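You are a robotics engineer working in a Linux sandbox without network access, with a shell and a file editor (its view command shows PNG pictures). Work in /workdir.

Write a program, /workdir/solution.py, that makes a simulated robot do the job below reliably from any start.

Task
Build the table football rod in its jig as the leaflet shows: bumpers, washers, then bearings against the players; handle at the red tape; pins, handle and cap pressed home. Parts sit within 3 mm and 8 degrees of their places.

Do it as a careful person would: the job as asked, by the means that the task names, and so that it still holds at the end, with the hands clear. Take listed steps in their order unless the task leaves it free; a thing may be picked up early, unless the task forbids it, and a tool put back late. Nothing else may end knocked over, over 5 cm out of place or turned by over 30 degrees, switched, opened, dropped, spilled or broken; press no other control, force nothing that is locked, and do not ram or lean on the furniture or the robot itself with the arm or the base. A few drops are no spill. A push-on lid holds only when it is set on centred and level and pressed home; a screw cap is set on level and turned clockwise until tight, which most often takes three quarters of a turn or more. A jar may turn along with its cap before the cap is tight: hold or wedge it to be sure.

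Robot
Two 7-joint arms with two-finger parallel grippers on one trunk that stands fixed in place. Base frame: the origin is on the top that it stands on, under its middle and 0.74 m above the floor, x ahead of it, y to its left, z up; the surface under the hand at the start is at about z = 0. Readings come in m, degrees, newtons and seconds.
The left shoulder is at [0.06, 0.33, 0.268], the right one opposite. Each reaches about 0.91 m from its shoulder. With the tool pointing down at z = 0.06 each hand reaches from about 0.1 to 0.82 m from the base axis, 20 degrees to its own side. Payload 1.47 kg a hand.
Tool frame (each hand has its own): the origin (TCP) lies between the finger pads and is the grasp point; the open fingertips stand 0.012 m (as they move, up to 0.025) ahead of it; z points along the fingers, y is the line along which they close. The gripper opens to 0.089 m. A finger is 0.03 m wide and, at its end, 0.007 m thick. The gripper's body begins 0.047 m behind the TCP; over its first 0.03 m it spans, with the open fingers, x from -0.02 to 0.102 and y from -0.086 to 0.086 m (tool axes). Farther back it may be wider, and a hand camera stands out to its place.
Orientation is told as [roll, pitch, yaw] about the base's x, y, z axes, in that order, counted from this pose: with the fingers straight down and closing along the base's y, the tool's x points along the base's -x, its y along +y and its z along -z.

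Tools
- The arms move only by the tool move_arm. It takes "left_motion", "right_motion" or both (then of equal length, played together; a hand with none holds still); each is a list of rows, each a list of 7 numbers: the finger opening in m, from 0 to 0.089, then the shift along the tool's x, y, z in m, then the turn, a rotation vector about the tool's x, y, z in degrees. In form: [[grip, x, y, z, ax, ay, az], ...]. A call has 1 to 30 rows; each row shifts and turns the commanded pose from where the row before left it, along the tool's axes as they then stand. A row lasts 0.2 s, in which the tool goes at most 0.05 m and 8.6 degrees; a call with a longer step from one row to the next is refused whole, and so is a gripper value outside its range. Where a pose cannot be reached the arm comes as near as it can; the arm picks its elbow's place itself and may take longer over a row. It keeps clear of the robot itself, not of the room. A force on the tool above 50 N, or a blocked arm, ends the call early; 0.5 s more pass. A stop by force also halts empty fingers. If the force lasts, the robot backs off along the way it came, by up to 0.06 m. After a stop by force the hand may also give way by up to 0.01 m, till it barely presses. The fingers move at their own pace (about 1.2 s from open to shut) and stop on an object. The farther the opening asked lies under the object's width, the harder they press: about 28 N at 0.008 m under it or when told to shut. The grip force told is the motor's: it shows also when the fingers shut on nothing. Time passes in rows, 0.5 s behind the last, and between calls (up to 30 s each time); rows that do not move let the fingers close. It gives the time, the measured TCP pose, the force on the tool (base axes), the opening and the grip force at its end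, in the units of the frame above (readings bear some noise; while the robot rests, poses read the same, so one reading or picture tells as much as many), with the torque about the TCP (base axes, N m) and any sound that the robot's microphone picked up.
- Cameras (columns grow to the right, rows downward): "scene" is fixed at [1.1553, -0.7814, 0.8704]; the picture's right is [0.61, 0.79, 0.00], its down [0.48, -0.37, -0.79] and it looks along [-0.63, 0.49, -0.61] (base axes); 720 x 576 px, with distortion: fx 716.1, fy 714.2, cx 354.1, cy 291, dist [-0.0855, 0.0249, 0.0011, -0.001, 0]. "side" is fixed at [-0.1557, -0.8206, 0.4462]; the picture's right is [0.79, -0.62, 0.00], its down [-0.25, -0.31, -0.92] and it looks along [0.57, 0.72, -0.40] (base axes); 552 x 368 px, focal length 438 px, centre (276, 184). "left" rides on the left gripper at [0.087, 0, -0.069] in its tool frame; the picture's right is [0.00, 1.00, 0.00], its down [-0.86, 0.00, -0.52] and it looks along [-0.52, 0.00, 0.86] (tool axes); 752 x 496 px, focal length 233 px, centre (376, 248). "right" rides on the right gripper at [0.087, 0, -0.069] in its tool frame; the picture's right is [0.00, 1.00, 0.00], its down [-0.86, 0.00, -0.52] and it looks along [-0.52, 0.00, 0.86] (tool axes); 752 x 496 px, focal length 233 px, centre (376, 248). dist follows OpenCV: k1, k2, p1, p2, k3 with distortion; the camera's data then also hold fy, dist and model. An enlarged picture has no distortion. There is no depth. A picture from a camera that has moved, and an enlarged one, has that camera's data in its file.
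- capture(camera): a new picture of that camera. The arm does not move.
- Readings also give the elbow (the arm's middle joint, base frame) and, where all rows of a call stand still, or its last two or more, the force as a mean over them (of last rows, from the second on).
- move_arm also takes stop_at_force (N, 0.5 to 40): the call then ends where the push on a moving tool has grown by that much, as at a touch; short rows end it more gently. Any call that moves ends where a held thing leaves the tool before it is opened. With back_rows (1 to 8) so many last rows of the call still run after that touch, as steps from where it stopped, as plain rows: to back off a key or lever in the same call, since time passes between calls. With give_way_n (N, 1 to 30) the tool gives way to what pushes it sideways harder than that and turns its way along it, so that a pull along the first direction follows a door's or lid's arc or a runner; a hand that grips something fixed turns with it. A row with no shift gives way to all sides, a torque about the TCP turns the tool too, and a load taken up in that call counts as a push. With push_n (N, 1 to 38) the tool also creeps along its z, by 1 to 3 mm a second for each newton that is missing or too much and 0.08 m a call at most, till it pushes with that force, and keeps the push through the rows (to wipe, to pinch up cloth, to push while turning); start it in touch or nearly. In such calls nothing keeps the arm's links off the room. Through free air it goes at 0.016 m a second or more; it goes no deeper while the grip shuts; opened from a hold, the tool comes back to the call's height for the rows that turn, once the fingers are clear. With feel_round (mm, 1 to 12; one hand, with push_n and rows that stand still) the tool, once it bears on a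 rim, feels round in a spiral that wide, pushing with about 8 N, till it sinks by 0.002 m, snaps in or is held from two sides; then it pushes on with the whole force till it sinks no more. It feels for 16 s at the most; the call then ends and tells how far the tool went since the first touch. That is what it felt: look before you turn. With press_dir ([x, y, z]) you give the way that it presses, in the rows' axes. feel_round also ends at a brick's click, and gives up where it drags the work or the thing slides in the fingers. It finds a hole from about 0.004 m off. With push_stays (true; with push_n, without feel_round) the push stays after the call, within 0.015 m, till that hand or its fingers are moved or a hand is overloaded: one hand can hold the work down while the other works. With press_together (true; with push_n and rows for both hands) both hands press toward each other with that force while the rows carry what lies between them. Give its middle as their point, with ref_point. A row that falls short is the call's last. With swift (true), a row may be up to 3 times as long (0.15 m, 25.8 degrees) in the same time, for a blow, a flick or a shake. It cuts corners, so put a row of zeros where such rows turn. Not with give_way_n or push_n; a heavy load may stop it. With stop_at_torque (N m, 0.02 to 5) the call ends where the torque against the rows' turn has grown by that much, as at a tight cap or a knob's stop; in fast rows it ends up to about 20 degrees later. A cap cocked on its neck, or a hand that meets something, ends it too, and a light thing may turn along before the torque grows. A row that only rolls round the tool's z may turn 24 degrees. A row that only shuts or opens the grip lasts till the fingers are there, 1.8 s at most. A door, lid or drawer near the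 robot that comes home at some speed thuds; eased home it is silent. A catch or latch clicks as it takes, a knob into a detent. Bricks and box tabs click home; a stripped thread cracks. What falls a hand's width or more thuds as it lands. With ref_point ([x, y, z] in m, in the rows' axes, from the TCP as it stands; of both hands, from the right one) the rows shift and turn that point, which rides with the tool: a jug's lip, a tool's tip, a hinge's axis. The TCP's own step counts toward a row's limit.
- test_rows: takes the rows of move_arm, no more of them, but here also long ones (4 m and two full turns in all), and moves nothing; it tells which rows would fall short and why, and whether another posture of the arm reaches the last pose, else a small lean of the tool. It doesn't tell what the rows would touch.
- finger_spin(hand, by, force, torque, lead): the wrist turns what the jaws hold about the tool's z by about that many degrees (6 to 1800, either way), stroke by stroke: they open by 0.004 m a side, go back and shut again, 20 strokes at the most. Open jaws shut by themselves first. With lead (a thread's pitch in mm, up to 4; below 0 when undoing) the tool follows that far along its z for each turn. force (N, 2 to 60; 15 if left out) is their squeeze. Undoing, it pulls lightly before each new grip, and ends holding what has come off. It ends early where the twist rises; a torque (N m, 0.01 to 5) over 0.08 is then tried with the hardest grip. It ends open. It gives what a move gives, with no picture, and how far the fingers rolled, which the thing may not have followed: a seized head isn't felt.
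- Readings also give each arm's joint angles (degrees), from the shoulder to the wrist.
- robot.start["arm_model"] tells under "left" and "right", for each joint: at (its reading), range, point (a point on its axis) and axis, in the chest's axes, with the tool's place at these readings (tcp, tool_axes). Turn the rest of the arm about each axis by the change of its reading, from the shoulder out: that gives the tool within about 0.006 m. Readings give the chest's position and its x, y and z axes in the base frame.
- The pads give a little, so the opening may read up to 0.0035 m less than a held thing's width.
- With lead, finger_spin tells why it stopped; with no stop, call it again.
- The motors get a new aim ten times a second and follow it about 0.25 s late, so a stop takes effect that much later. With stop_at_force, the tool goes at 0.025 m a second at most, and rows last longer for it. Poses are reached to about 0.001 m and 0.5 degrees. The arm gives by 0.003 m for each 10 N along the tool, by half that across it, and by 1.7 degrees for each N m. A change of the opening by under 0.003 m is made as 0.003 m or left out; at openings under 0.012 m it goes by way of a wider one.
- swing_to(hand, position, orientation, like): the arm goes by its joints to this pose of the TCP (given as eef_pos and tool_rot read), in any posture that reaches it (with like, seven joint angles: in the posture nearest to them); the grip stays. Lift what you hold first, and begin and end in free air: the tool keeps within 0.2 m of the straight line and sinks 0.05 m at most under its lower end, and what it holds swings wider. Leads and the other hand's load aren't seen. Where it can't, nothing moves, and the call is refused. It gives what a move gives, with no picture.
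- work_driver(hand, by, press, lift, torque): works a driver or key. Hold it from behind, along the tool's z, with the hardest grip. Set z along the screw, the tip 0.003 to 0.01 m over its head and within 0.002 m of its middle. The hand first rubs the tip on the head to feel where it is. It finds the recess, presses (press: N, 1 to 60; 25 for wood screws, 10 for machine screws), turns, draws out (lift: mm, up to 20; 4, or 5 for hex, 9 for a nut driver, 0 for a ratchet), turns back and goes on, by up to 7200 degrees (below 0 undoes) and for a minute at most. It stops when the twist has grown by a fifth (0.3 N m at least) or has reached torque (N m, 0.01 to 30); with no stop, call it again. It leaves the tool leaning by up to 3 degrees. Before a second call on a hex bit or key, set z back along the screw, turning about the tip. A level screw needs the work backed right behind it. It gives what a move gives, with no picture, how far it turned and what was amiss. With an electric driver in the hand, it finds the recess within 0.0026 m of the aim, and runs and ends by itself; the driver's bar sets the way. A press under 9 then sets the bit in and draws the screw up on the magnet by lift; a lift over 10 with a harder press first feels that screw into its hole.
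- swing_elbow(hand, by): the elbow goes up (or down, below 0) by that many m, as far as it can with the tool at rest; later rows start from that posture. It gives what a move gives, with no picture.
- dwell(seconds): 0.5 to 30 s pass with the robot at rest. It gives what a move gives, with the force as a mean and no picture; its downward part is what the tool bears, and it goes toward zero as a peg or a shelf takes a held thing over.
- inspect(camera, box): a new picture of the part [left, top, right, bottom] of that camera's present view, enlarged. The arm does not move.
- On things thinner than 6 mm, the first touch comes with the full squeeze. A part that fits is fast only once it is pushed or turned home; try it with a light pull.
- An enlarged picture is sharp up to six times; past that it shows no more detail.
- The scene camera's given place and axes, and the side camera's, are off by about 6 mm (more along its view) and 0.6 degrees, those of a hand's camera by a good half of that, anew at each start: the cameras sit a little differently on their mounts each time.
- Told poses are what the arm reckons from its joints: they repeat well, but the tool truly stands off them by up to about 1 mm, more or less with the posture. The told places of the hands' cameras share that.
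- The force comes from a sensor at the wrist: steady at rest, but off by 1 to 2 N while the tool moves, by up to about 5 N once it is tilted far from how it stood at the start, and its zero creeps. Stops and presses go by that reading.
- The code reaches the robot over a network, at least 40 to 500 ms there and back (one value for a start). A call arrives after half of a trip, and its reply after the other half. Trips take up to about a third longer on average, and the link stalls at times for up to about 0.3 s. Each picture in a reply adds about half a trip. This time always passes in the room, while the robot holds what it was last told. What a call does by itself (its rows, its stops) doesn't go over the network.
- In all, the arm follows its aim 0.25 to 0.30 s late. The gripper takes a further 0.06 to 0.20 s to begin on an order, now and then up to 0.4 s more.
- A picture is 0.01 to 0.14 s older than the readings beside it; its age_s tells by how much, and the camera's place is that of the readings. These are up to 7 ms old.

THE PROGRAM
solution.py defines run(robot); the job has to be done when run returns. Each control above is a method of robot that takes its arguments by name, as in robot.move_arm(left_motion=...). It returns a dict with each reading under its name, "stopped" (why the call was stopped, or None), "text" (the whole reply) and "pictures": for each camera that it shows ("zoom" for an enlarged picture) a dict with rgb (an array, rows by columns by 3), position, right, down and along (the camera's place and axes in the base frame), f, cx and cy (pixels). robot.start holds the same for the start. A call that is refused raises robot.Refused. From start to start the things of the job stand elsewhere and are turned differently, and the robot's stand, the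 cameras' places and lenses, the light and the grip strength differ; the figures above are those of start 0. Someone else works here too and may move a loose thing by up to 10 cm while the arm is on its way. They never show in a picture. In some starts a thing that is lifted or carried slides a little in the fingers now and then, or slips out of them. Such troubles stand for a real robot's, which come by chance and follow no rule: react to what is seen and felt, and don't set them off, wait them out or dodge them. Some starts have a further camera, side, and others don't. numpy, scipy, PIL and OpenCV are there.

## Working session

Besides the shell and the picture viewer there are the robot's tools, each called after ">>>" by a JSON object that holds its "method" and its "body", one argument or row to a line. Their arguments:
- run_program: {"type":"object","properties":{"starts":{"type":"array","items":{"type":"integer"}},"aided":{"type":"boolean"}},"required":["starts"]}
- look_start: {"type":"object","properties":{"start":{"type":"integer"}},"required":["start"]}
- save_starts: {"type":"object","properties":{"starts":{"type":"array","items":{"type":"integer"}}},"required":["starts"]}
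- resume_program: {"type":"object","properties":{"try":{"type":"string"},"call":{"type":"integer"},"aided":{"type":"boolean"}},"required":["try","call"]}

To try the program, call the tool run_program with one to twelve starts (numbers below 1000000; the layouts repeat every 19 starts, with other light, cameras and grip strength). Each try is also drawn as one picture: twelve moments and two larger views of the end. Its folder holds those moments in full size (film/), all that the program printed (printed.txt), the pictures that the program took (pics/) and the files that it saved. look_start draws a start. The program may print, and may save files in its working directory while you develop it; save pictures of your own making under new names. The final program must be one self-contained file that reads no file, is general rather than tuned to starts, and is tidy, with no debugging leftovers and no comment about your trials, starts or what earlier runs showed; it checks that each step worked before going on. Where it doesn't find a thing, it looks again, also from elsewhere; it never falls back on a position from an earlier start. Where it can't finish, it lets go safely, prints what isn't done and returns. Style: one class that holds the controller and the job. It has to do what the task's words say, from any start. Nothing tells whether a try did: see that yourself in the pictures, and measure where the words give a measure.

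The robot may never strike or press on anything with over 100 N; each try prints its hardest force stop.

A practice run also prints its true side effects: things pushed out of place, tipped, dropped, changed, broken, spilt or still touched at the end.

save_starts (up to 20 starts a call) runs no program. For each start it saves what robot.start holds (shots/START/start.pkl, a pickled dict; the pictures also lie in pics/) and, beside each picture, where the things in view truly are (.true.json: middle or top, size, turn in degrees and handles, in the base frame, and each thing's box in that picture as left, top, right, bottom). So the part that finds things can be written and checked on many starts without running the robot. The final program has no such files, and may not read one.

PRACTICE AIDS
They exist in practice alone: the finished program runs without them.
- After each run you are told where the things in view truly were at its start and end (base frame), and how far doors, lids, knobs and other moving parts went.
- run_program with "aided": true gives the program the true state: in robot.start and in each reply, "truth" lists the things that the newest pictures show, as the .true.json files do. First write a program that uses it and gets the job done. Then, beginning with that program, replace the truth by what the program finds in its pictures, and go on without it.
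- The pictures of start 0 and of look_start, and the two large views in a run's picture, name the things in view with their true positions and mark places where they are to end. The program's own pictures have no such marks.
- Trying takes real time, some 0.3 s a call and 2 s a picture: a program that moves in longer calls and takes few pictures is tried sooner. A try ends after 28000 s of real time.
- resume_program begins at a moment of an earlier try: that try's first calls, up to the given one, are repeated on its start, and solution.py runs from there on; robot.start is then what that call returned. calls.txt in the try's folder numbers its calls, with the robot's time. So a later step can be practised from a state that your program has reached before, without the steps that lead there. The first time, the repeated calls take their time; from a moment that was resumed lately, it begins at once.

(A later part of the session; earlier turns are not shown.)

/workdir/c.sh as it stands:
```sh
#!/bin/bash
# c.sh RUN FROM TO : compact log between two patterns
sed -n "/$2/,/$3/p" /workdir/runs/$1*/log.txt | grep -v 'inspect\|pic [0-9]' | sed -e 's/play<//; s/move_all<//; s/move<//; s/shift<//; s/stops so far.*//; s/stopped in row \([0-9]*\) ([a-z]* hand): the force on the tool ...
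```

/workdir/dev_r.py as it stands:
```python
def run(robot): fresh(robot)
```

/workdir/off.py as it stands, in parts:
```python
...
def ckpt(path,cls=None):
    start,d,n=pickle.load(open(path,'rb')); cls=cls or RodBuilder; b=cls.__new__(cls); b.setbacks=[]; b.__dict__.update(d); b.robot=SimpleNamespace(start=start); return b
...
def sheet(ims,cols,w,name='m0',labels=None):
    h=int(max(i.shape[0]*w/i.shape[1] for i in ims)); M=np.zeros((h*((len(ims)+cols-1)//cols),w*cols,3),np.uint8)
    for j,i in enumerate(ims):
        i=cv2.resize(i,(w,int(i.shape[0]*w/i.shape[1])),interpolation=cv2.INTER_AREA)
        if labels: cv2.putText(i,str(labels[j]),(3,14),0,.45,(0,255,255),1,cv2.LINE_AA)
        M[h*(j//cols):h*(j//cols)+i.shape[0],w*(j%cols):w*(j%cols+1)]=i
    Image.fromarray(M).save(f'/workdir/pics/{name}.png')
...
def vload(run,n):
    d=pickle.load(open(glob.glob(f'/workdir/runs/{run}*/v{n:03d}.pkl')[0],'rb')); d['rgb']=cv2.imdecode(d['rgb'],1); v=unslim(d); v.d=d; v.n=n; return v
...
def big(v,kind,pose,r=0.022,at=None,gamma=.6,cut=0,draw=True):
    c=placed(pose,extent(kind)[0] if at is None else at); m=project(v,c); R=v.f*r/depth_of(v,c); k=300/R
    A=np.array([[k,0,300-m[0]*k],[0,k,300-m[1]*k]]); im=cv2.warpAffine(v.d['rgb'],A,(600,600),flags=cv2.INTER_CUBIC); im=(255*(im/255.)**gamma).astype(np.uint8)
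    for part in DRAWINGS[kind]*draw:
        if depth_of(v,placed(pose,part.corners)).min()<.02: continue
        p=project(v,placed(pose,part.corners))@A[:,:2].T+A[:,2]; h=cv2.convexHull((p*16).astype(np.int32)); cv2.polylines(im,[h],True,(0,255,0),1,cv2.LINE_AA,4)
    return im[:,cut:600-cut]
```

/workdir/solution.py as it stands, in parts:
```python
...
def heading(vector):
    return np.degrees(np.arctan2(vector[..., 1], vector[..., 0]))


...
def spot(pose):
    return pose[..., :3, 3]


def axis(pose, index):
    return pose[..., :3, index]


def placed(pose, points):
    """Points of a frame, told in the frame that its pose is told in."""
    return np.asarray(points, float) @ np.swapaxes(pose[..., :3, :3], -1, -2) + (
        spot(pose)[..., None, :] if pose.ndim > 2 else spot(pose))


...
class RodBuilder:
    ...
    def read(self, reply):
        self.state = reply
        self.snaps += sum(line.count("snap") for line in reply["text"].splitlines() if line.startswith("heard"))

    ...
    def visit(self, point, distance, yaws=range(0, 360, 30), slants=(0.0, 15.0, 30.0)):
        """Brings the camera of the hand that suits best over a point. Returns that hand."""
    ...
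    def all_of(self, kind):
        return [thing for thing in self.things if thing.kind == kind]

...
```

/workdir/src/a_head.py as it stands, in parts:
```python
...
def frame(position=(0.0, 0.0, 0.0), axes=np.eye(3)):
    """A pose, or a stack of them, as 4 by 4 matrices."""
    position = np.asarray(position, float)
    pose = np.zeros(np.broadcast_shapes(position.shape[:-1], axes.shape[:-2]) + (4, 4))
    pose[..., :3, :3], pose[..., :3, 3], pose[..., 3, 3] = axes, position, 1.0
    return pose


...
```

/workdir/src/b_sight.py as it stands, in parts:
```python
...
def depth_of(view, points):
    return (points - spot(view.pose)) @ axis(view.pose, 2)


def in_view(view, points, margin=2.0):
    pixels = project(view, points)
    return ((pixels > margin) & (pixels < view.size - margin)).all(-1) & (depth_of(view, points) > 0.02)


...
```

```bash
cd /workdir && cat > t13.py <<'E'
exec(open('/workdir/off.py').read())
b=ckpt(f'runs/053_start230/ck_rod.pkl'); rod=b.all_of('rod')[0]
b.park=lambda h:None
b.travel=lambda h,p:print(h,(spot(p)*1e3).round(),heading(axis(p,0)).round(),axis(p,2).round(2))
for pt in placed(rod.pose,[X*-.355,X*-.17,X*.17]):
    t=time.time(); b.visit(pt,.17,(90.,270.),(15.,0.,30.)); print(time.time()-t)
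E
python3 t13.py; ./build.sh dev.py dev_a.py dev_r.py; python3 -m pyflakes solution.py 2>&1 | head; cat build.sh
```

```text
right [ 185. -543.  106.] 90.0 [ 0.    0.21 -0.98]
0.16739964485168457
right [ 248. -323.  176.] 150.0 [-0.18  0.1  -0.98]
0.23862051963806152
left [189.  99. 122.] -90.0 [ 0.    0.05 -1.  ]
0.28915882110595703
python3.13: No module named pyflakes
#!/bin/bash
# build.sh [dev files...]  -> solution.py
cd /workdir; cat src/[a-y]_*.py "$@" > solution.py; python3 -m py_compile solution.py
```

>>> {"method": "run_program", "body": {
  "starts": [237,249,238,229,232,233]
}}

```text
start 237: the program ran to its end; ended at 611 s after 447 calls; force stops 0; side effects: none; picture: runs/054_start237/film.png
truly, at the start (base frame, m): football player middle [0.463, 0.2, 0.013], turned -94.0 degrees; player chest middle [0.438, 0.132, 0.007], turned -47.0 degrees; football player middle [0.396, 0.267, 0.013], turned -85.0 degrees; player chest middle [0.238, 0.167, 0.007], turned 88.0 degrees; football player middle [0.371, 0.34, 0.013], turned -88.0 degrees; player chest middle [0.433, 0.026, 0.007], turned 60.0 degrees; player rod middle [0.188, -0.07, 0.022], turned 90.0 degrees; rod bumper middle [0.405, -0.27, 0.019], turned 90.0 degrees; rod bumper middle [0.473, -0.27, 0.019], turned 90.0 degrees; rod washer middle [0.405, -0.318, 0.021], turned 90.0 degrees; rod washer middle [0.473, -0.318, 0.021], turned 90.0 degrees; rod bearing middle [0.405, -0.366, 0.025], turned -126.0 degrees; rod bearing middle [0.473, -0.366, 0.025], turned -126.0 degrees; end cap middle [0.473, -0.439, 0.017], turned -90.0 degrees; push pin middle [0.378, -0.072, 0.004], turned 98.0 degrees; push pin middle [0.368, -0.312, 0.008], turned 156.0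 degrees
truly, at the end (base frame, m): football player middle [0.296, -0.07, 0.043], turned -90.0 degrees; player chest middle [0.438, 0.132, 0.007], turned -47.0 degrees; football player middle [0.296, -0.24, 0.043], turned -90.0 degrees; player chest middle [0.238, 0.167, 0.007], turned 88.0 degrees; football player middle [0.297, 0.101, 0.043], turned -90.0 degrees; player chest middle [0.31, -0.224, 0.053], turned -89.0 degrees; player rod middle [0.31, -0.07, 0.046], turned 0.0 degrees; rod bumper middle [0.405, -0.27, 0.019], turned 90.0 degrees; rod bumper middle [0.473, -0.27, 0.019], turned 90.0 degrees; rod washer middle [0.405, -0.318, 0.021], turned 90.0 degrees; rod washer middle [0.473, -0.318, 0.021], turned 90.0 degrees; rod bearing middle [0.405, -0.366, 0.025], turned -126.0 degrees; rod bearing middle [0.473, -0.366, 0.025], turned -126.0 degrees; end cap middle [0.473, -0.439, 0.017], turned -90.0 degrees; push pin middle [0.378, -0.072, 0.004], turned 98.0 degrees; push pin middle [0.368, -0.312, 0.008], turned 156.0 degrees
rod again
chest 1 Lost
Stopped: the chest was not found again. Not done: chest 1, chest 2, chest 3, pin 1, pin 2, pin 3, bumpers, washers, bearings, handle and cap, last look

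start 249: the program ran to its end; ended at 1432 s after 1083 calls; force stops 0; side effects: none; picture: runs/054_start249/film.png
truly, at the start (base frame, m): football player middle [0.381, 0.153, 0.013], turned -87.0 degrees; player chest middle [0.592, 0.162, 0.007], turned -164.0 degrees; football player middle [0.367, 0.235, 0.013], turned -96.0 degrees; player chest middle [0.408, -0.003, 0.007], turned -168.0 degrees; football player middle [0.528, 0.382, 0.013], turned 160.0 degrees; player chest middle [0.45, -0.238, 0.007], turned -22.0 degrees; player rod middle [0.188, -0.12, 0.022], turned 90.0 degrees; rod bumper middle [0.405, -0.32, 0.019], turned 90.0 degrees; rod bumper middle [0.473, -0.32, 0.019], turned 90.0 degrees; rod washer middle [0.405, -0.368, 0.021], turned 90.0 degrees; rod washer middle [0.473, -0.368, 0.021], turned 90.0 degrees; rod bearing middle [0.405, -0.416, 0.025], turned -126.0 degrees; rod bearing middle [0.473, -0.416, 0.025], turned -126.0 degrees; end cap middle [0.473, -0.489, 0.017], turned -90.0 degrees; push pin middle [0.233, -0.396, 0.004], turned 176.0 degrees; push pin middle [0.229, -0.353, 0.004], turned -141.0 degrees
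truly, at the end (base frame, m): football player middle [0.295, 0.049, 0.043], turned -90.0 degrees; player chest middle [0.31, -0.121, 0.053], turned -90.0 degrees; football player middle [0.296, -0.121, 0.043], turned -90.0 degrees; player chest middle [0.311, -0.29, 0.053], turned -90.0 degrees; football player middle [0.297, -0.291, 0.043], turned -90.0 degrees; player chest middle [0.309, 0.049, 0.053], turned -90.0 degrees; player rod middle [0.31, -0.121, 0.045], turned 0.0 degrees; rod bumper middle [0.31, -0.323, 0.045], turned 0.0 degrees; rod bumper middle [0.309, 0.08, 0.045], turned 0.0 degrees; rod washer middle [0.311, -0.336, 0.045], turned 0.0 degrees; rod washer middle [0.309, 0.094, 0.045], turned 0.0 degrees; rod bearing middle [0.309, 0.11, 0.045], turned 0.0 degrees; rod bearing middle [0.311, -0.353, 0.045], turned 0.0 degrees; end cap middle [0.308, 0.313, 0.045], turned 0.0 degrees; push pin middle [0.31, -0.121, 0.052], turned -47.0 degrees; push pin middle [0.311, -0.291, 0.052], turned 50.0 degrees
room for the players again
rod again
All parts are on their seats and pressed, but 4 of 5 push fits were heard to snap.

start 238: the program ran to its end; ended at 1810 s after 1299 calls; force stops 0; side effects: none; picture: runs/054_start238/film.png
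truly, at the start (base frame, m): football player middle [0.416, 0.122, 0.013], turned -87.0 degrees; player chest middle [0.58, 0.147, 0.007], turned -87.0 degrees; football player middle [0.43, 0.225, 0.013], turned -88.0 degrees; player chest middle [0.266, 0.162, 0.007], turned -13.0 degrees; football player middle [0.332, 0.311, 0.013], turned -77.0 degrees; player chest middle [0.425, 0.0, 0.007], turned 19.0 degrees; player rod middle [0.188, -0.12, 0.022], turned 90.0 degrees; rod bumper middle [0.405, -0.32, 0.019], turned 90.0 degrees; rod bumper middle [0.473, -0.32, 0.019], turned 90.0 degrees; rod washer middle [0.405, -0.368, 0.021], turned 90.0 degrees; rod washer middle [0.473, -0.368, 0.021], turned 90.0 degrees; rod bearing middle [0.405, -0.416, 0.025], turned -126.0 degrees; rod bearing middle [0.473, -0.416, 0.025], turned -126.0 degrees; end cap middle [0.473, -0.489, 0.017], turned -90.0 degrees; push pin middle [0.222, -0.015, 0.004], turned 60.0 degrees; push pin middle [0.258, -0.35, 0.004], turned -26.0 degrees
truly, at the end (base frame, m): football player middle [0.295, 0.049, 0.043], turned -90.0 degrees; player chest middle [0.309, 0.049, 0.053], turned 90.0 degrees; football player middle [0.297, -0.291, 0.043], turned -90.0 degrees; player chest middle [0.31, -0.121, 0.053], turned -90.0 degrees; football player middle [0.296, -0.121, 0.043], turned -90.0 degrees; player chest middle [0.311, -0.29, 0.053], turned 90.0 degrees; player rod middle [0.31, -0.121, 0.045], turned 0.0 degrees; rod bumper middle [0.31, -0.323, 0.045], turned 0.0 degrees; rod bumper middle [0.309, 0.08, 0.045], turned 0.0 degrees; rod washer middle [0.311, -0.336, 0.045], turned 0.0 degrees; rod washer middle [0.309, 0.094, 0.045], turned 0.0 degrees; rod bearing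 middle [0.311, -0.353, 0.045], turned 0.0 degrees; rod bearing middle [0.309, 0.11, 0.045], turned 0.0 degrees; end cap middle [0.308, 0.313, 0.045], turned 0.0 degrees; push pin middle [0.309, 0.049, 0.051], turned 1.0 degrees; push pin middle [0.31, -0.121, 0.052], turned 71.0 degrees
room for the players again
room for the players again
room for the players again
room for the players again
rod again
All parts are on their seats and pressed, but 4 of 5 push fits were heard to snap.

start 229: the program ran to its end; ended at 1640 s after 1014 calls; force stops 0; side effects: none; picture: runs/054_start229/film.png
truly, at the start (base frame, m): football player middle [0.438, 0.199, 0.013], turned -93.0 degrees; player chest middle [0.303, 0.251, 0.007], turned 52.0 degrees; football player middle [0.43, 0.268, 0.013], turned -97.0 degrees; player chest middle [0.119, -0.03, 0.007], turned -13.0 degrees; football player middle [0.413, 0.335, 0.013], turned 90.0 degrees; player chest middle [0.449, -0.074, 0.007], turned -114.0 degrees; player rod middle [0.188, -0.07, 0.022], turned 90.0 degrees; rod bumper middle [0.405, -0.27, 0.019], turned 90.0 degrees; rod bumper middle [0.473, -0.27, 0.019], turned 90.0 degrees; rod washer middle [0.405, -0.318, 0.021], turned 90.0 degrees; rod washer middle [0.473, -0.318, 0.021], turned 90.0 degrees; rod bearing middle [0.405, -0.366, 0.025], turned -126.0 degrees; rod bearing middle [0.473, -0.366, 0.025], turned -126.0 degrees; end cap middle [0.473, -0.439, 0.017], turned -90.0 degrees; push pin middle [0.402, -0.01, 0.004], turned 129.0 degrees; push pin middle [0.222, -0.249, 0.004], turned -77.0 degrees
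truly, at the end (base frame, m): football player middle [0.296, 0.101, 0.043], turned -90.0 degrees; player chest middle [0.309, -0.24, 0.055], turned 90.0 degrees; football player middle [0.296, -0.071, 0.044], turned -90.0 degrees; player chest middle [0.309, 0.098, 0.054], turned 90.0 degrees; football player middle [0.297, -0.24, 0.044], turned -90.0 degrees; player chest middle [0.308, -0.07, 0.055], turned 90.0 degrees; player rod middle [0.31, -0.07, 0.048], turned -1.0 degrees; rod bumper middle [0.405, -0.27, 0.019], turned 90.0 degrees; rod bumper middle [0.473, -0.27, 0.019], turned 90.0 degrees; rod washer middle [0.405, -0.318, 0.021], turned 90.0 degrees; rod washer middle [0.473, -0.318, 0.021], turned 90.0 degrees; rod bearing middle [0.405, -0.366, 0.025], turned -126.0 degrees; rod bearing middle [0.473, -0.366, 0.025], turned -126.0 degrees; end cap middle [0.473, -0.439, 0.017], turned -90.0 degrees; push pin middle [0.309, -0.24, 0.054], turned 51.0 degrees; push pin middle [0.222, -0.249, 0.004], turned -77.0 degrees
room for the players again
rod again
pin 2 Blocked
Stopped: a pin could not be taken. Not done: pin 3, bumpers, washers, bearings, handle and cap, last look

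start 232: the program ran to its end; ended at 1758 s after 1310 calls; force stops 0; side effects: none; picture: runs/054_start232/film.png
truly, at the start (base frame, m): football player middle [0.363, 0.27, 0.013], turned -116.0 degrees; player chest middle [0.447, 0.073, 0.007], turned -115.0 degrees; football player middle [0.459, 0.374, 0.013], turned -70.0 degrees; player chest middle [0.253, 0.273, 0.007], turned -142.0 degrees; football player middle [0.294, 0.487, 0.013], turned -109.0 degrees; player chest middle [0.304, -0.214, 0.007], turned -50.0 degrees; player rod middle [0.188, 0.03, 0.022], turned 90.0 degrees; rod bumper middle [0.405, -0.17, 0.019], turned 90.0 degrees; rod bumper middle [0.473, -0.17, 0.019], turned 90.0 degrees; rod washer middle [0.405, -0.218, 0.021], turned 90.0 degrees; rod washer middle [0.473, -0.218, 0.021], turned 90.0 degrees; rod bearing middle [0.405, -0.266, 0.025], turned -126.0 degrees; rod bearing middle [0.473, -0.266, 0.025], turned -126.0 degrees; end cap middle [0.473, -0.339, 0.017], turned -90.0 degrees; push pin middle [0.081, -0.058, 0.004], turned 29.0 degrees; push pin middle [0.323, -0.271, 0.004], turned 115.0 degrees
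truly, at the end (base frame, m): football player middle [0.296, 0.2, 0.043], turned -90.0 degrees; player chest middle [0.31, -0.139, 0.053], turned -90.0 degrees; football player middle [0.296, -0.14, 0.043], turned -90.0 degrees; player chest middle [0.311, 0.2, 0.053], turned -90.0 degrees; football player middle [0.296, 0.03, 0.043], turned -90.0 degrees; player chest middle [0.31, 0.031, 0.053], turned -90.0 degrees; player rod middle [0.31, 0.031, 0.045], turned 0.0 degrees; rod bumper middle [0.31, -0.171, 0.045], turned 0.0 degrees; rod bumper middle [0.31, 0.231, 0.045], turned 0.0 degrees; rod washer middle [0.31, -0.184, 0.045], turned 0.0 degrees; rod washer middle [0.31, 0.245, 0.045], turned 180.0 degrees; rod bearing middle [0.31, 0.261, 0.045], turned 0.0 degrees; rod bearing middle [0.31, -0.201, 0.045], turned 0.0 degrees; end cap middle [0.31, 0.465, 0.045], turned -180.0 degrees; push pin middle [0.31, 0.03, 0.051], turned 44.0 degrees; push pin middle [0.31, -0.14, 0.051], turned 53.0 degrees
room for the players again
room for the players again
rod again
chest 3 again
All parts are on their seats and pressed, but 4 of 5 push fits were heard to snap.

start 233: the program ran to its end; ended at 1094 s after 719 calls; force stops 0; side effects: none; picture: runs/054_start233/film.png
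truly, at the start (base frame, m): football player middle [0.421, 0.15, 0.013], turned -90.0 degrees; player chest middle [0.587, 0.168, 0.007], turned 146.0 degrees; football player middle [0.386, 0.216, 0.013], turned -84.0 degrees; player chest middle [0.422, -0.002, 0.007], turned -139.0 degrees; football player middle [0.309, 0.324, 0.013], turned -72.0 degrees; player chest middle [0.421, -0.087, 0.007], turned -37.0 degrees; player rod middle [0.188, -0.12, 0.022], turned 90.0 degrees; rod bumper middle [0.405, -0.32, 0.019], turned 90.0 degrees; rod bumper middle [0.473, -0.32, 0.019], turned 90.0 degrees; rod washer middle [0.405, -0.368, 0.021], turned 90.0 degrees; rod washer middle [0.473, -0.368, 0.021], turned 90.0 degrees; rod bearing middle [0.405, -0.416, 0.025], turned -126.0 degrees; rod bearing middle [0.473, -0.416, 0.025], turned -126.0 degrees; end cap middle [0.473, -0.489, 0.017], turned -90.0 degrees; push pin middle [0.316, 0.103, 0.004], turned -7.0 degrees; push pin middle [0.083, -0.087, 0.004], turned -34.0 degrees
truly, at the end (base frame, m): football player middle [0.296, -0.12, 0.043], turned -90.0 degrees; player chest middle [0.309, 0.051, 0.053], turned -90.0 degrees; football player middle [0.296, -0.29, 0.043], turned -90.0 degrees; player chest middle [0.31, -0.29, 0.053], turned -90.0 degrees; football player middle [0.295, 0.05, 0.043], turned -90.0 degrees; player chest middle [0.31, -0.119, 0.053], turned -89.0 degrees; player rod middle [0.31, -0.12, 0.045], turned 0.0 degrees; rod bumper middle [0.405, -0.32, 0.019], turned 90.0 degrees; rod bumper middle [0.473, -0.32, 0.019], turned 90.0 degrees; rod washer middle [0.405, -0.368, 0.021], turned 90.0 degrees; rod washer middle [0.473, -0.368, 0.021], turned 90.0 degrees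; rod bearing middle [0.405, -0.416, 0.025], turned -126.0 degrees; rod bearing middle [0.473, -0.416, 0.025], turned -126.0 degrees; end cap middle [0.473, -0.489, 0.017], turned -90.0 degrees; push pin middle [0.31, -0.12, 0.051], turned -149.0 degrees; push pin middle [0.31, -0.29, 0.052], turned 45.0 degrees
room for the players again
room for the players again
pin 3 Blocked
Stopped: a pin could not be taken. Not done: pin 3, bumpers, washers, bearings, handle and cap, last look
```

```bash
cd /workdir; W=170 ./c.sh 054_start237 'CHECKPOINT ck_chest_1' 'CHECKPOINT end' | grep -v 'settle\|swing<\|travel<' | head -60
```

```text
CHECKPOINT ck_chest_1 309
  PLAN chest 1 left direct 1.20 w30 dem0.00
  PLAN chest 2 left direct 1.20 w30 dem0.00
  PLAN chest 3 right via [140.   0.   0.] 0.79 w40 dem0.10
310 set_grip<pick<fetch<fit_chest  L p[310.0,-286.1,145.7] r[0,-3.1,-89.9] F[0.6,0.4,-0.5] w49.9/0   
   fit chest v[42] m0.83 [434.7,26.5,0] h149.6 d [0.3,-1.2,0] [0,0.0,-1.2]
   fit chest v[42] m0.83 [434.7,26.5,0] h149.6 d [0.3,0.3,0] [0,0.0,-1.2]
315 pick <6.0N> L p[434.6,26.4,51.9] r[0.1,0,149.6] F[0.5,0.2,-0.5] w49.9/0   
317 pick <5.0N> L p[434.9,26.3,33.9] r[0.1,0,149.6] F[0.5,0.3,-0.5] w49.9/0   
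319 set_grip<pick<fetch<fit_chest  L p[435.0,26.3,34.0] r[0.1,0,149.6] F[0.6,0.3,-0.5] w30.0/23   
320 pick  L p[434.9,26.4,46.4] r[0.1,0,149.6] F[0.3,0.2,-0.6] w30.0/22   
321 pick  L p[434.7,26.6,83.9] r[0.1,0,149.6] F[0.2,0.3,-1.0] w30.0/22   
STEP chest 1 Lost
  DETECT chest [([417,-99,0],178,0.18)]
   fit chest v[44] m0.09 [415.7,-105.4,0] h180.0 d [-0.1,-0.6,0] [0,0.0,0]
  DETECT chest []
  DETECT chest []
  DETECT chest []
CHECKPOINT end 447
```

```bash
cd /workdir && W=200 ./c.sh 054_start237 '^321 ' '^332 '; cat > t14.py <<'E'
exec(open('/workdir/off.py').read())
ims=[]
for n in range(43,75):
    try: v=vload('054_start237',n)
    except IndexError: break
    p=np.array([.31,-.224,.05])
    if in_view(v,p,10): ims.append((v.f/depth_of(v,p),n,big(v,'pin',frame(p),r=.07,draw=False,gamma=.9)))
ims.sort(key=lambda x:-x[0]); print([(round(a),n) for a,n,_ in ims])
sheet([i[2] for i in ims[:3]],3,450,labels=[i[1] for i in ims[:6]])
E
python3 t14.py
```

```text
321 pick  L p[434.7,26.6,83.9] r[0.1,0,149.6] F[0.2,0.3,-1.0] w30.0/22   
322 swing<travel<carry<fit_chest  L p[317.2,-231.3,128.8] r[-0.1,-0.1,6.1] F[0,-0.1,-0.5] w21.8/0 q[65,34,1,87,-1,59,-108] STOP stopped (left hand): the held thing left the tool; the commanded pose is
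STEP chest 1 Lost
323 swing<travel<visit<overlook<<lambda>  L p[377.7,-196.9,193.8] r[0.2,11.9,30.0] F[0.5,0.2,-0.3] w21.8/0 q[55,31,0,80,12,70,-100]  
324 travel<visit<overlook<<lambda>  L p[378.1,-197.0,195.0] r[0.2,11.9,30.0] F[0.5,0.3,-0.4] w21.8/0   
  DETECT chest [([417,-99,0],178,0.18)]
326 swing<travel<visit<overlook<find_again  L p[478.4,-65.4,115.3] r[0.1,12.0,30.0] F[0.7,0.3,-0.4] w21.8/0 q[39,30,1,95,13,60,-117]  
327 travel<visit<overlook<find_again  L p[478.5,-64.3,115.1] r[0.1,12.0,30.0] F[0.4,0.4,-0.3] w21.8/0   
   fit chest v[44] m0.09 [415.7,-105.4,0] h180.0 d [-0.1,-0.6,0] [0,0.0,0]
329 swing<travel<survey<find_again<find_again  L p[483.6,99.5,244.2] r[0.2,5.4,104.3] F[0.4,0.2,-0.6] w21.8/0 q[29,-1,-2,116,5,61,-51]  
330 swing<travel<survey<find_again<find_again  L p[419.9,250.4,300.5] r[-0.1,11.9,-180.0] F[0.6,0.3,-0.6] w21.8/0 q[13,-31,1,137,-3,63,15]  
331 travel<survey<find_again<find_again  L p[420.0,250.3,300.9] r[-0.1,12.0,-179.9] F[0.6,0.2,-0.6] w21.8/0   
332 swing<travel<survey<find_again<find_again  R p[356.6,-479.3,284.5] r[1.3,5.9,149.9] F[0.2,0.1,-0.4] w28.9/0 q[-26,-34,0,140,-2,68,5]  
[(1985, 72), (1789, 43), (1735, 73), (1399, 52), (1399, 51), (1390, 50), (1367, 63), (1146, 56), (1140, 54), (1057, 46)]
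```

View /workdir/pics/m0.png

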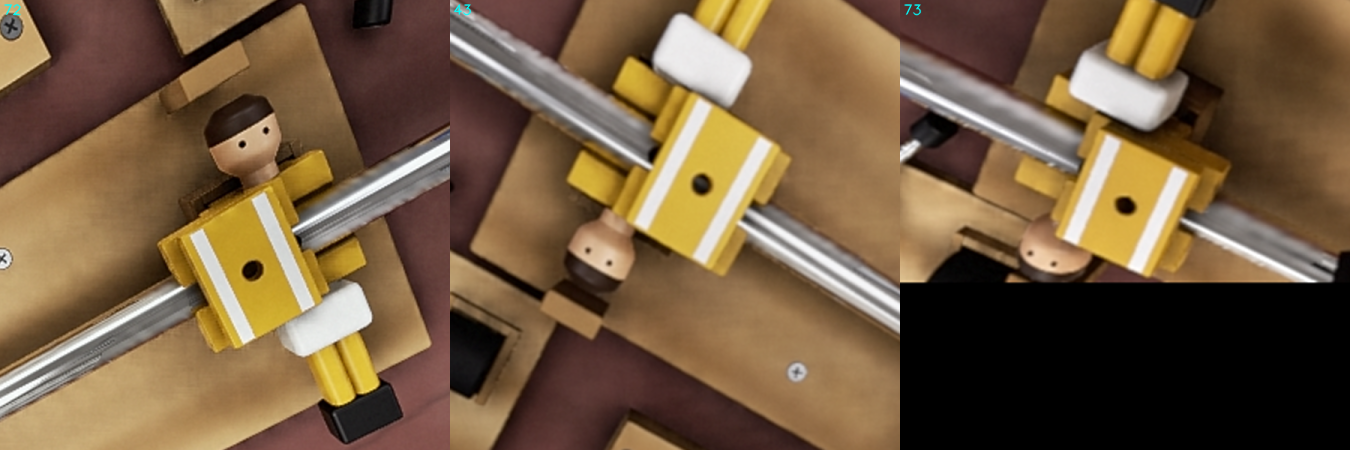

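```bash
cd /workdir && grep -H -E "left the tool|STEP.*(Lost|LOST)|SLID|FOUND" runs/0[2-5]*/log.txt | sed -e 's/runs\///; s/\/log.txt//; s/play<//; s/STOP.*//; s/ F\[.*//' | cut -c1-170 | tail -50
```

```text
024_start0:481 732s swing<travel<carry<put_down<fetch  R p[583.2, -328.4, 183.4] r[0.1, -0.1, 82.6]
024_start0:STEP pin 3 LOST
050_start204:488 646s move_all<move<shift<pick  L p[139.8, 0.0, 84.0] r[0.2, -0.1, -179.5]
050_start204:STEP chest 3 LOST
052_start204:197 274s swing<travel<put_down<clear_line<logged  R p[478.7, -202.2, 107.6] r[0.1, -0.5, 117.3]
052_start204:STEP room for the rod LOST
052_start204:  FOUND pin 1 [ 479. -203.   86.] -> [ 488. -209.    6.] 
052_start204:648 876s move_all<move<shift<pick  L p[438.9, -14.4, 77.3] r[0.1, -7.8, 88.0]
052_start204:STEP pin 2 LOST
052_start204:  FOUND pin 2 [439. -12.  57.] -> [441. -12.   6.] 
052_start211:  FOUND player 3 [379. 233.   0.] -> [334. 259.   0.] 
052_start211:  FOUND pin 1 [133. -13.   6.] -> [ 230. -338.    6.] 
052_start213:  FOUND player 1 [306. 481.  -0.] -> [299. 404.   0.] 
052_start215:  INHAND player SLID [ 4.1 -0.2 -9.5] 26.1
052_start215:STEP player 3 LOST
052_start215:  FOUND player 1 [453. 320.   0.] -> [453. 320.   0.] 
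052_start215:256 398s swing<travel<put_down<clear_line<logged  R p[413.8, 92.1, 124.0] r[0.1, 0.1, -67.8]
052_start215:STEP room for the rod LOST
052_start215:  FOUND chest 3 [414.  92.  91.] -> [422. 105.   0.] 
052_start215:  FOUND pin 1 [ 291. -323.    6.] -> [ 246. -288.    6.] 
053_start219:  INHAND pin SLID [-3.7  0.1  4. ] 2.8
054_start229:  FOUND pin 2 [ 220. -233.    6.] -> [ 219. -235.    6.] 
054_start229:  FOUND pin 2 [ 220. -233.    6.] -> [ 219. -235.    6.] 
054_start229:  FOUND pin 2 [ 220. -233.    6.] -> [ 220. -235.    6.] 
054_start229:  FOUND pin 2 [ 220. -234.    6.] -> [ 219. -235.    6.] 
054_start229:  FOUND pin 2 [ 220. -233.    6.] -> [ 219. -235.    6.] 
054_start229:  FOUND pin 2 [ 220. -233.    6.] -> [ 219. -235.    6.] 
054_start229:  FOUND pin 2 [ 220. -233.    6.] -> [ 219. -235.    6.] 
054_start229:  FOUND pin 2 [ 220. -233.    6.] -> [ 219. -235.    6.] 
054_start233:  FOUND pin 3 [303. 106.   6.] -> [343. 122.   6.] 
054_start233:616 880s set_grip<pick<fetch<set_pin  L p[217.3, -281.8, 36.7] r[0.1, -10.0, 174.7]
054_start233:  FOUND pin 2 [ 223. -283.    6.] -> [ 222. -285.    6.] 
054_start233:  FOUND pin 2 [ 223. -282.    6.] -> [ 220. -287.    6.] 
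054_start233:  FOUND pin 2 [ 220. -287.    6.] -> [ 220. -287.    6.] 
054_start237:  FOUND pin 3 [380. -86.   6.] -> [380. -86.   6.] 
054_start237:322 454s swing<travel<carry<fit_chest<logged  L p[317.2, -231.3, 128.8] r[-0.1, -0.1, 6.1]
054_start237:STEP chest 1 Lost
```

```bash
cd /workdir && W=200 ./c.sh 054_start229 'CHECKPOINT ck_pin_2' 'CHECKPOINT end' | grep -v 'settle' | grep -E "PLAN|STEP|SHOVE|FOUND|reach|STOP|DETECT|CHECK|fit pin" | head -70
```

```text
CHECKPOINT ck_pin_2 532
  PLAN pin 1 right via [155.   0.   6.] 0.30 w8 dem0.49
  PLAN pin 2 left via [153.  -7.   6.] 0.49 w8 dem0.37
540 swing<travel  L p[213.5,-231.9,84.8] r[0,0.3,-167.9] F[0.4,0.4,0.6] w28.7/0   left hand out of reach,approached as far as the arm can: row 12 (row 12: the arm would meet the other arm; short by 0.
STEP pin 2 Blocked
  PLAN pin 1 right via [155.   0.   6.] 0.30 w8 dem0.49
  PLAN pin 2 right via [440.  15.   6.] 0.18 w12 dem0.44
   fit pin v[56] m0.56 [128.6,-228.3,6.5] h141.3 d [-0.2,-1.7,0] [0,0,0]
   fit pin v[56] m0.56 [128.7,-228.3,6.5] h141.5 d [-0.2,-0.3,0] [0,0,0.1]
  PLAN pin 1 right via [155.   0.   6.] 0.21 w8 dem0.49
  PLAN pin 2 right via [440.  15.   6.] 0.18 w12 dem0.44
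   fit pin v[57] m0.58 [126.8,-228.1,6.5] h141.0 d [1.6,1.0,0] [0,0,-0.4]
   fit pin v[57] m0.58 [126.7,-228.2,6.5] h140.9 d [0.1,-0.4,0] [0,0,-0.5]
  PLAN pin 1 right via [155.   0.   6.] 0.14 w8 dem0.49
  PLAN pin 2 right via [440.  15.   6.] 0.18 w12 dem0.44
   fit pin v[58] m0.65 [219.9,-233.1,6.5] h-76.7 d [-1.3,0.1,0] [0,0,1.7]
   fit pin v[58] m0.66 [219.9,-233.1,6.5] h-76.6 d [0.2,0.1,0] [0,0,1.8]
599 pick <5.0N> R p[215.6,-228.3,39.8] r[10.1,-30.0,-91.6] F[-0.8,0.2,2.7] w16.8/0  STOP r5
  PLAN pin 1 right via [155.   0.   6.] 0.14 w8 dem0.49
  PLAN pin 2 right via [440.  15.   6.] 0.10 w12 dem0.44
   fit pin v[59] m0.57 [124.5,-227.5,6.5] h141.8 d [2.2,0.9,0] [0,0,0.7]
   fit pin v[59] m0.56 [124.7,-227.3,6.5] h143.0 d [0.5,1.1,0] [0,0,-6.1]
  PLAN pin 1 right via [147. -13.   6.] 0.12 w12 dem0.44
  PLAN pin 2 right via [440.  15.   6.] 0.10 w12 dem0.44
   fit pin v[60] m0.28 [122.6,-228.9,6.5] h141.3 d [0.6,2.3,0] [0,0.0,-0.4]
   fit pin v[60] m0.49 [119.6,-226.0,6.5] h142.0 d [0.3,0.4,0] [0,0,0.2]
625 pick <5.0N> R p[120.4,-220.2,31.4] r[-10.1,-30.1,-53.2] F[0.2,0.8,0.3] w16.8/0  STOP r7
   fit pin v[61] m0.29 [146.8,-12.7,55.5] h120.1 d [0.7,0.1,0.7] [0,-0.2,0.1]
   fit pin v[61] m0.31 [147.1,-12.2,55.6] h119.5 d [-0.6,0.1,-1.2] [0,-4.0,0.1]
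644 feel_down <2.0N> R p[149.9,-8.2,31.6] r[-10.0,-29.8,-74.9] F[-0.2,0.7,0.7] w11.3/24  STOP r10
  PLAN pin 1 left direct 1.20 w12 dem0.00
  PLAN pin 2 right via [440.  15.   6.] 0.10 w12 dem0.44
   fit pin v[62] m0.78 [149.1,-16.9,6.5] h110.3 d [-4.7,0.6,0] [0,0.0,-9.7]
   fit pin v[62] m0.80 [149.0,-16.9,6.5] h109.4 d [1.2,0.1,0] [0,0,-2.6]
   fit pin v[63] m0.74 [149.3,-16.3,56.5] h109.3 d [-0.6,-0.2,-0.4] [0,-0.2,0.1]
   fit pin v[63] m0.73 [149.3,-16.3,56.6] h109.2 d [-0.4,-0.2,1.1] [0,-0.2,0.2]
   fit pin v[64] m0.74 [310.6,-69.3,132.3] h97.6 d [-0.6,0.1,-0.4] [0,-0.1,-0.1]
   fit pin v[64] m0.73 [310.4,-69.5,131.7] h114.7 d [-1.1,0,0] [0,0,-0.2]
683 feel_down <3.0N> L p[323.8,-56.0,88.3] r[0.8,74.1,45.9] F[0.4,-0.2,-1.1] w11.6/20  STOP r14
704 press_pin<fit_pin <4.0N> R p[311.0,-68.7,105.2] r[-0.1,-0.1,134.9] F[0,0.4,0.5] w0.0/22  STOP r9
   fit pin v[65] m0.77 [310.3,-70.1,65.8] h45.0 d [-0.8,-0.2,0] [0,0.0,0]
   fit pin v[65] m0.78 [310.2,-70.1,65.8] h45.0 d [0.7,-0.2,0] [0,0.0,0]
STEP pin 2 True snaps 2
CHECKPOINT ck_pin_3 723
  PLAN pin 2 right via [440.  15.   6.] 0.10 w12 dem0.44
  DETECT pin [([220,-235,6],-78,0.78)]
   fit pin v[67] m0.56 [219.4,-235.4,6.5] h-76.5 d [-0.1,-0.4,0] [0,0,0.3]
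  FOUND pin 2 [ 220. -233.    6.] -> [ 219. -235.    6.] 
  PLAN pin 2 right via [440.  15.   6.] 0.11 w12 dem0.44
   fit pin v[68] m0.63 [219.8,-233.0,6.5] h-76.6 d [-2.3,0.9,0] [0,0,-0.1]
   fit pin v[68] m0.64 [219.8,-232.9,6.5] h-76.6 d [0.7,0.9,0] [0,0,-0.1]
756 pick <5.0N> R p[215.8,-228.1,39.6] r[10.3,-30.2,-91.6] F[-1.0,0.4,2.1] w16.8/0  STOP r6
  PLAN pin 2 right via [147. -13.   6.] 0.10 w12 dem0.34
  DETECT pin [([220,-236,6],-76,0.72)]
   fit pin v[70] m0.56 [219.4,-235.3,6.5] h-76.6 d [-0.2,-0.8,0] [0,0,0.2]
  FOUND pin 2 [ 220. -233.    6.] -> [ 219. -235.    6.] 
  PLAN pin 2 right via [440.  15.   6.] 0.07 w12 dem0.44
   fit pin v[71] m0.68 [219.8,-233.2,6.5] h-76.7 d [-2.0,0.9,0] [0,0.0,-0.1]
   fit pin v[71] m0.68 [219.8,-233.1,6.5] h-76.6 d [1.0,0.9,0] [0,0,-0.1]
788 pick <5.0N> R p[215.8,-228.9,39.5] r[10.1,-30.0,-91.7] F[-1.1,0.3,2.8] w16.8/0  STOP r6
  PLAN pin 2 right via [147. -13.   6.] 0.10 w12 dem0.34
  DETECT pin [([220,-236,6],-76,0.71)]
   fit pin v[73] m0.57 [219.5,-235.3,6.5] h-76.5 d [-0.3,-0.7,0] [0,0,0.3]
  FOUND pin 2 [ 220. -233.    6.] -> [ 220. -235.    6.] 
  PLAN pin 2 right via [440.  15.   6.] 0.06 w12 dem0.44
   fit pin v[74] m0.66 [219.6,-233.0,6.5] h-76.6 d [-2.3,0.6,0] [0,0,-0.1]
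   fit pin v[74] m0.66 [219.6,-232.9,6.5] h-76.6 d [0.7,0.6,0] [0,0.0,0]
823 pick <5.0N> R p[215.7,-228.3,39.6] r[10.0,-29.9,-91.5] F[-1.0,0.8,1.9] w16.8/0  STOP r5
  PLAN pin 2 right via [147. -13.   6.] 0.12 w12 dem0.34
   fit pin v[75] m0.53 [218.7,-235.1,6.5] h-76.6 d [1.9,-1.4,0] [0,0,-0.1]
```

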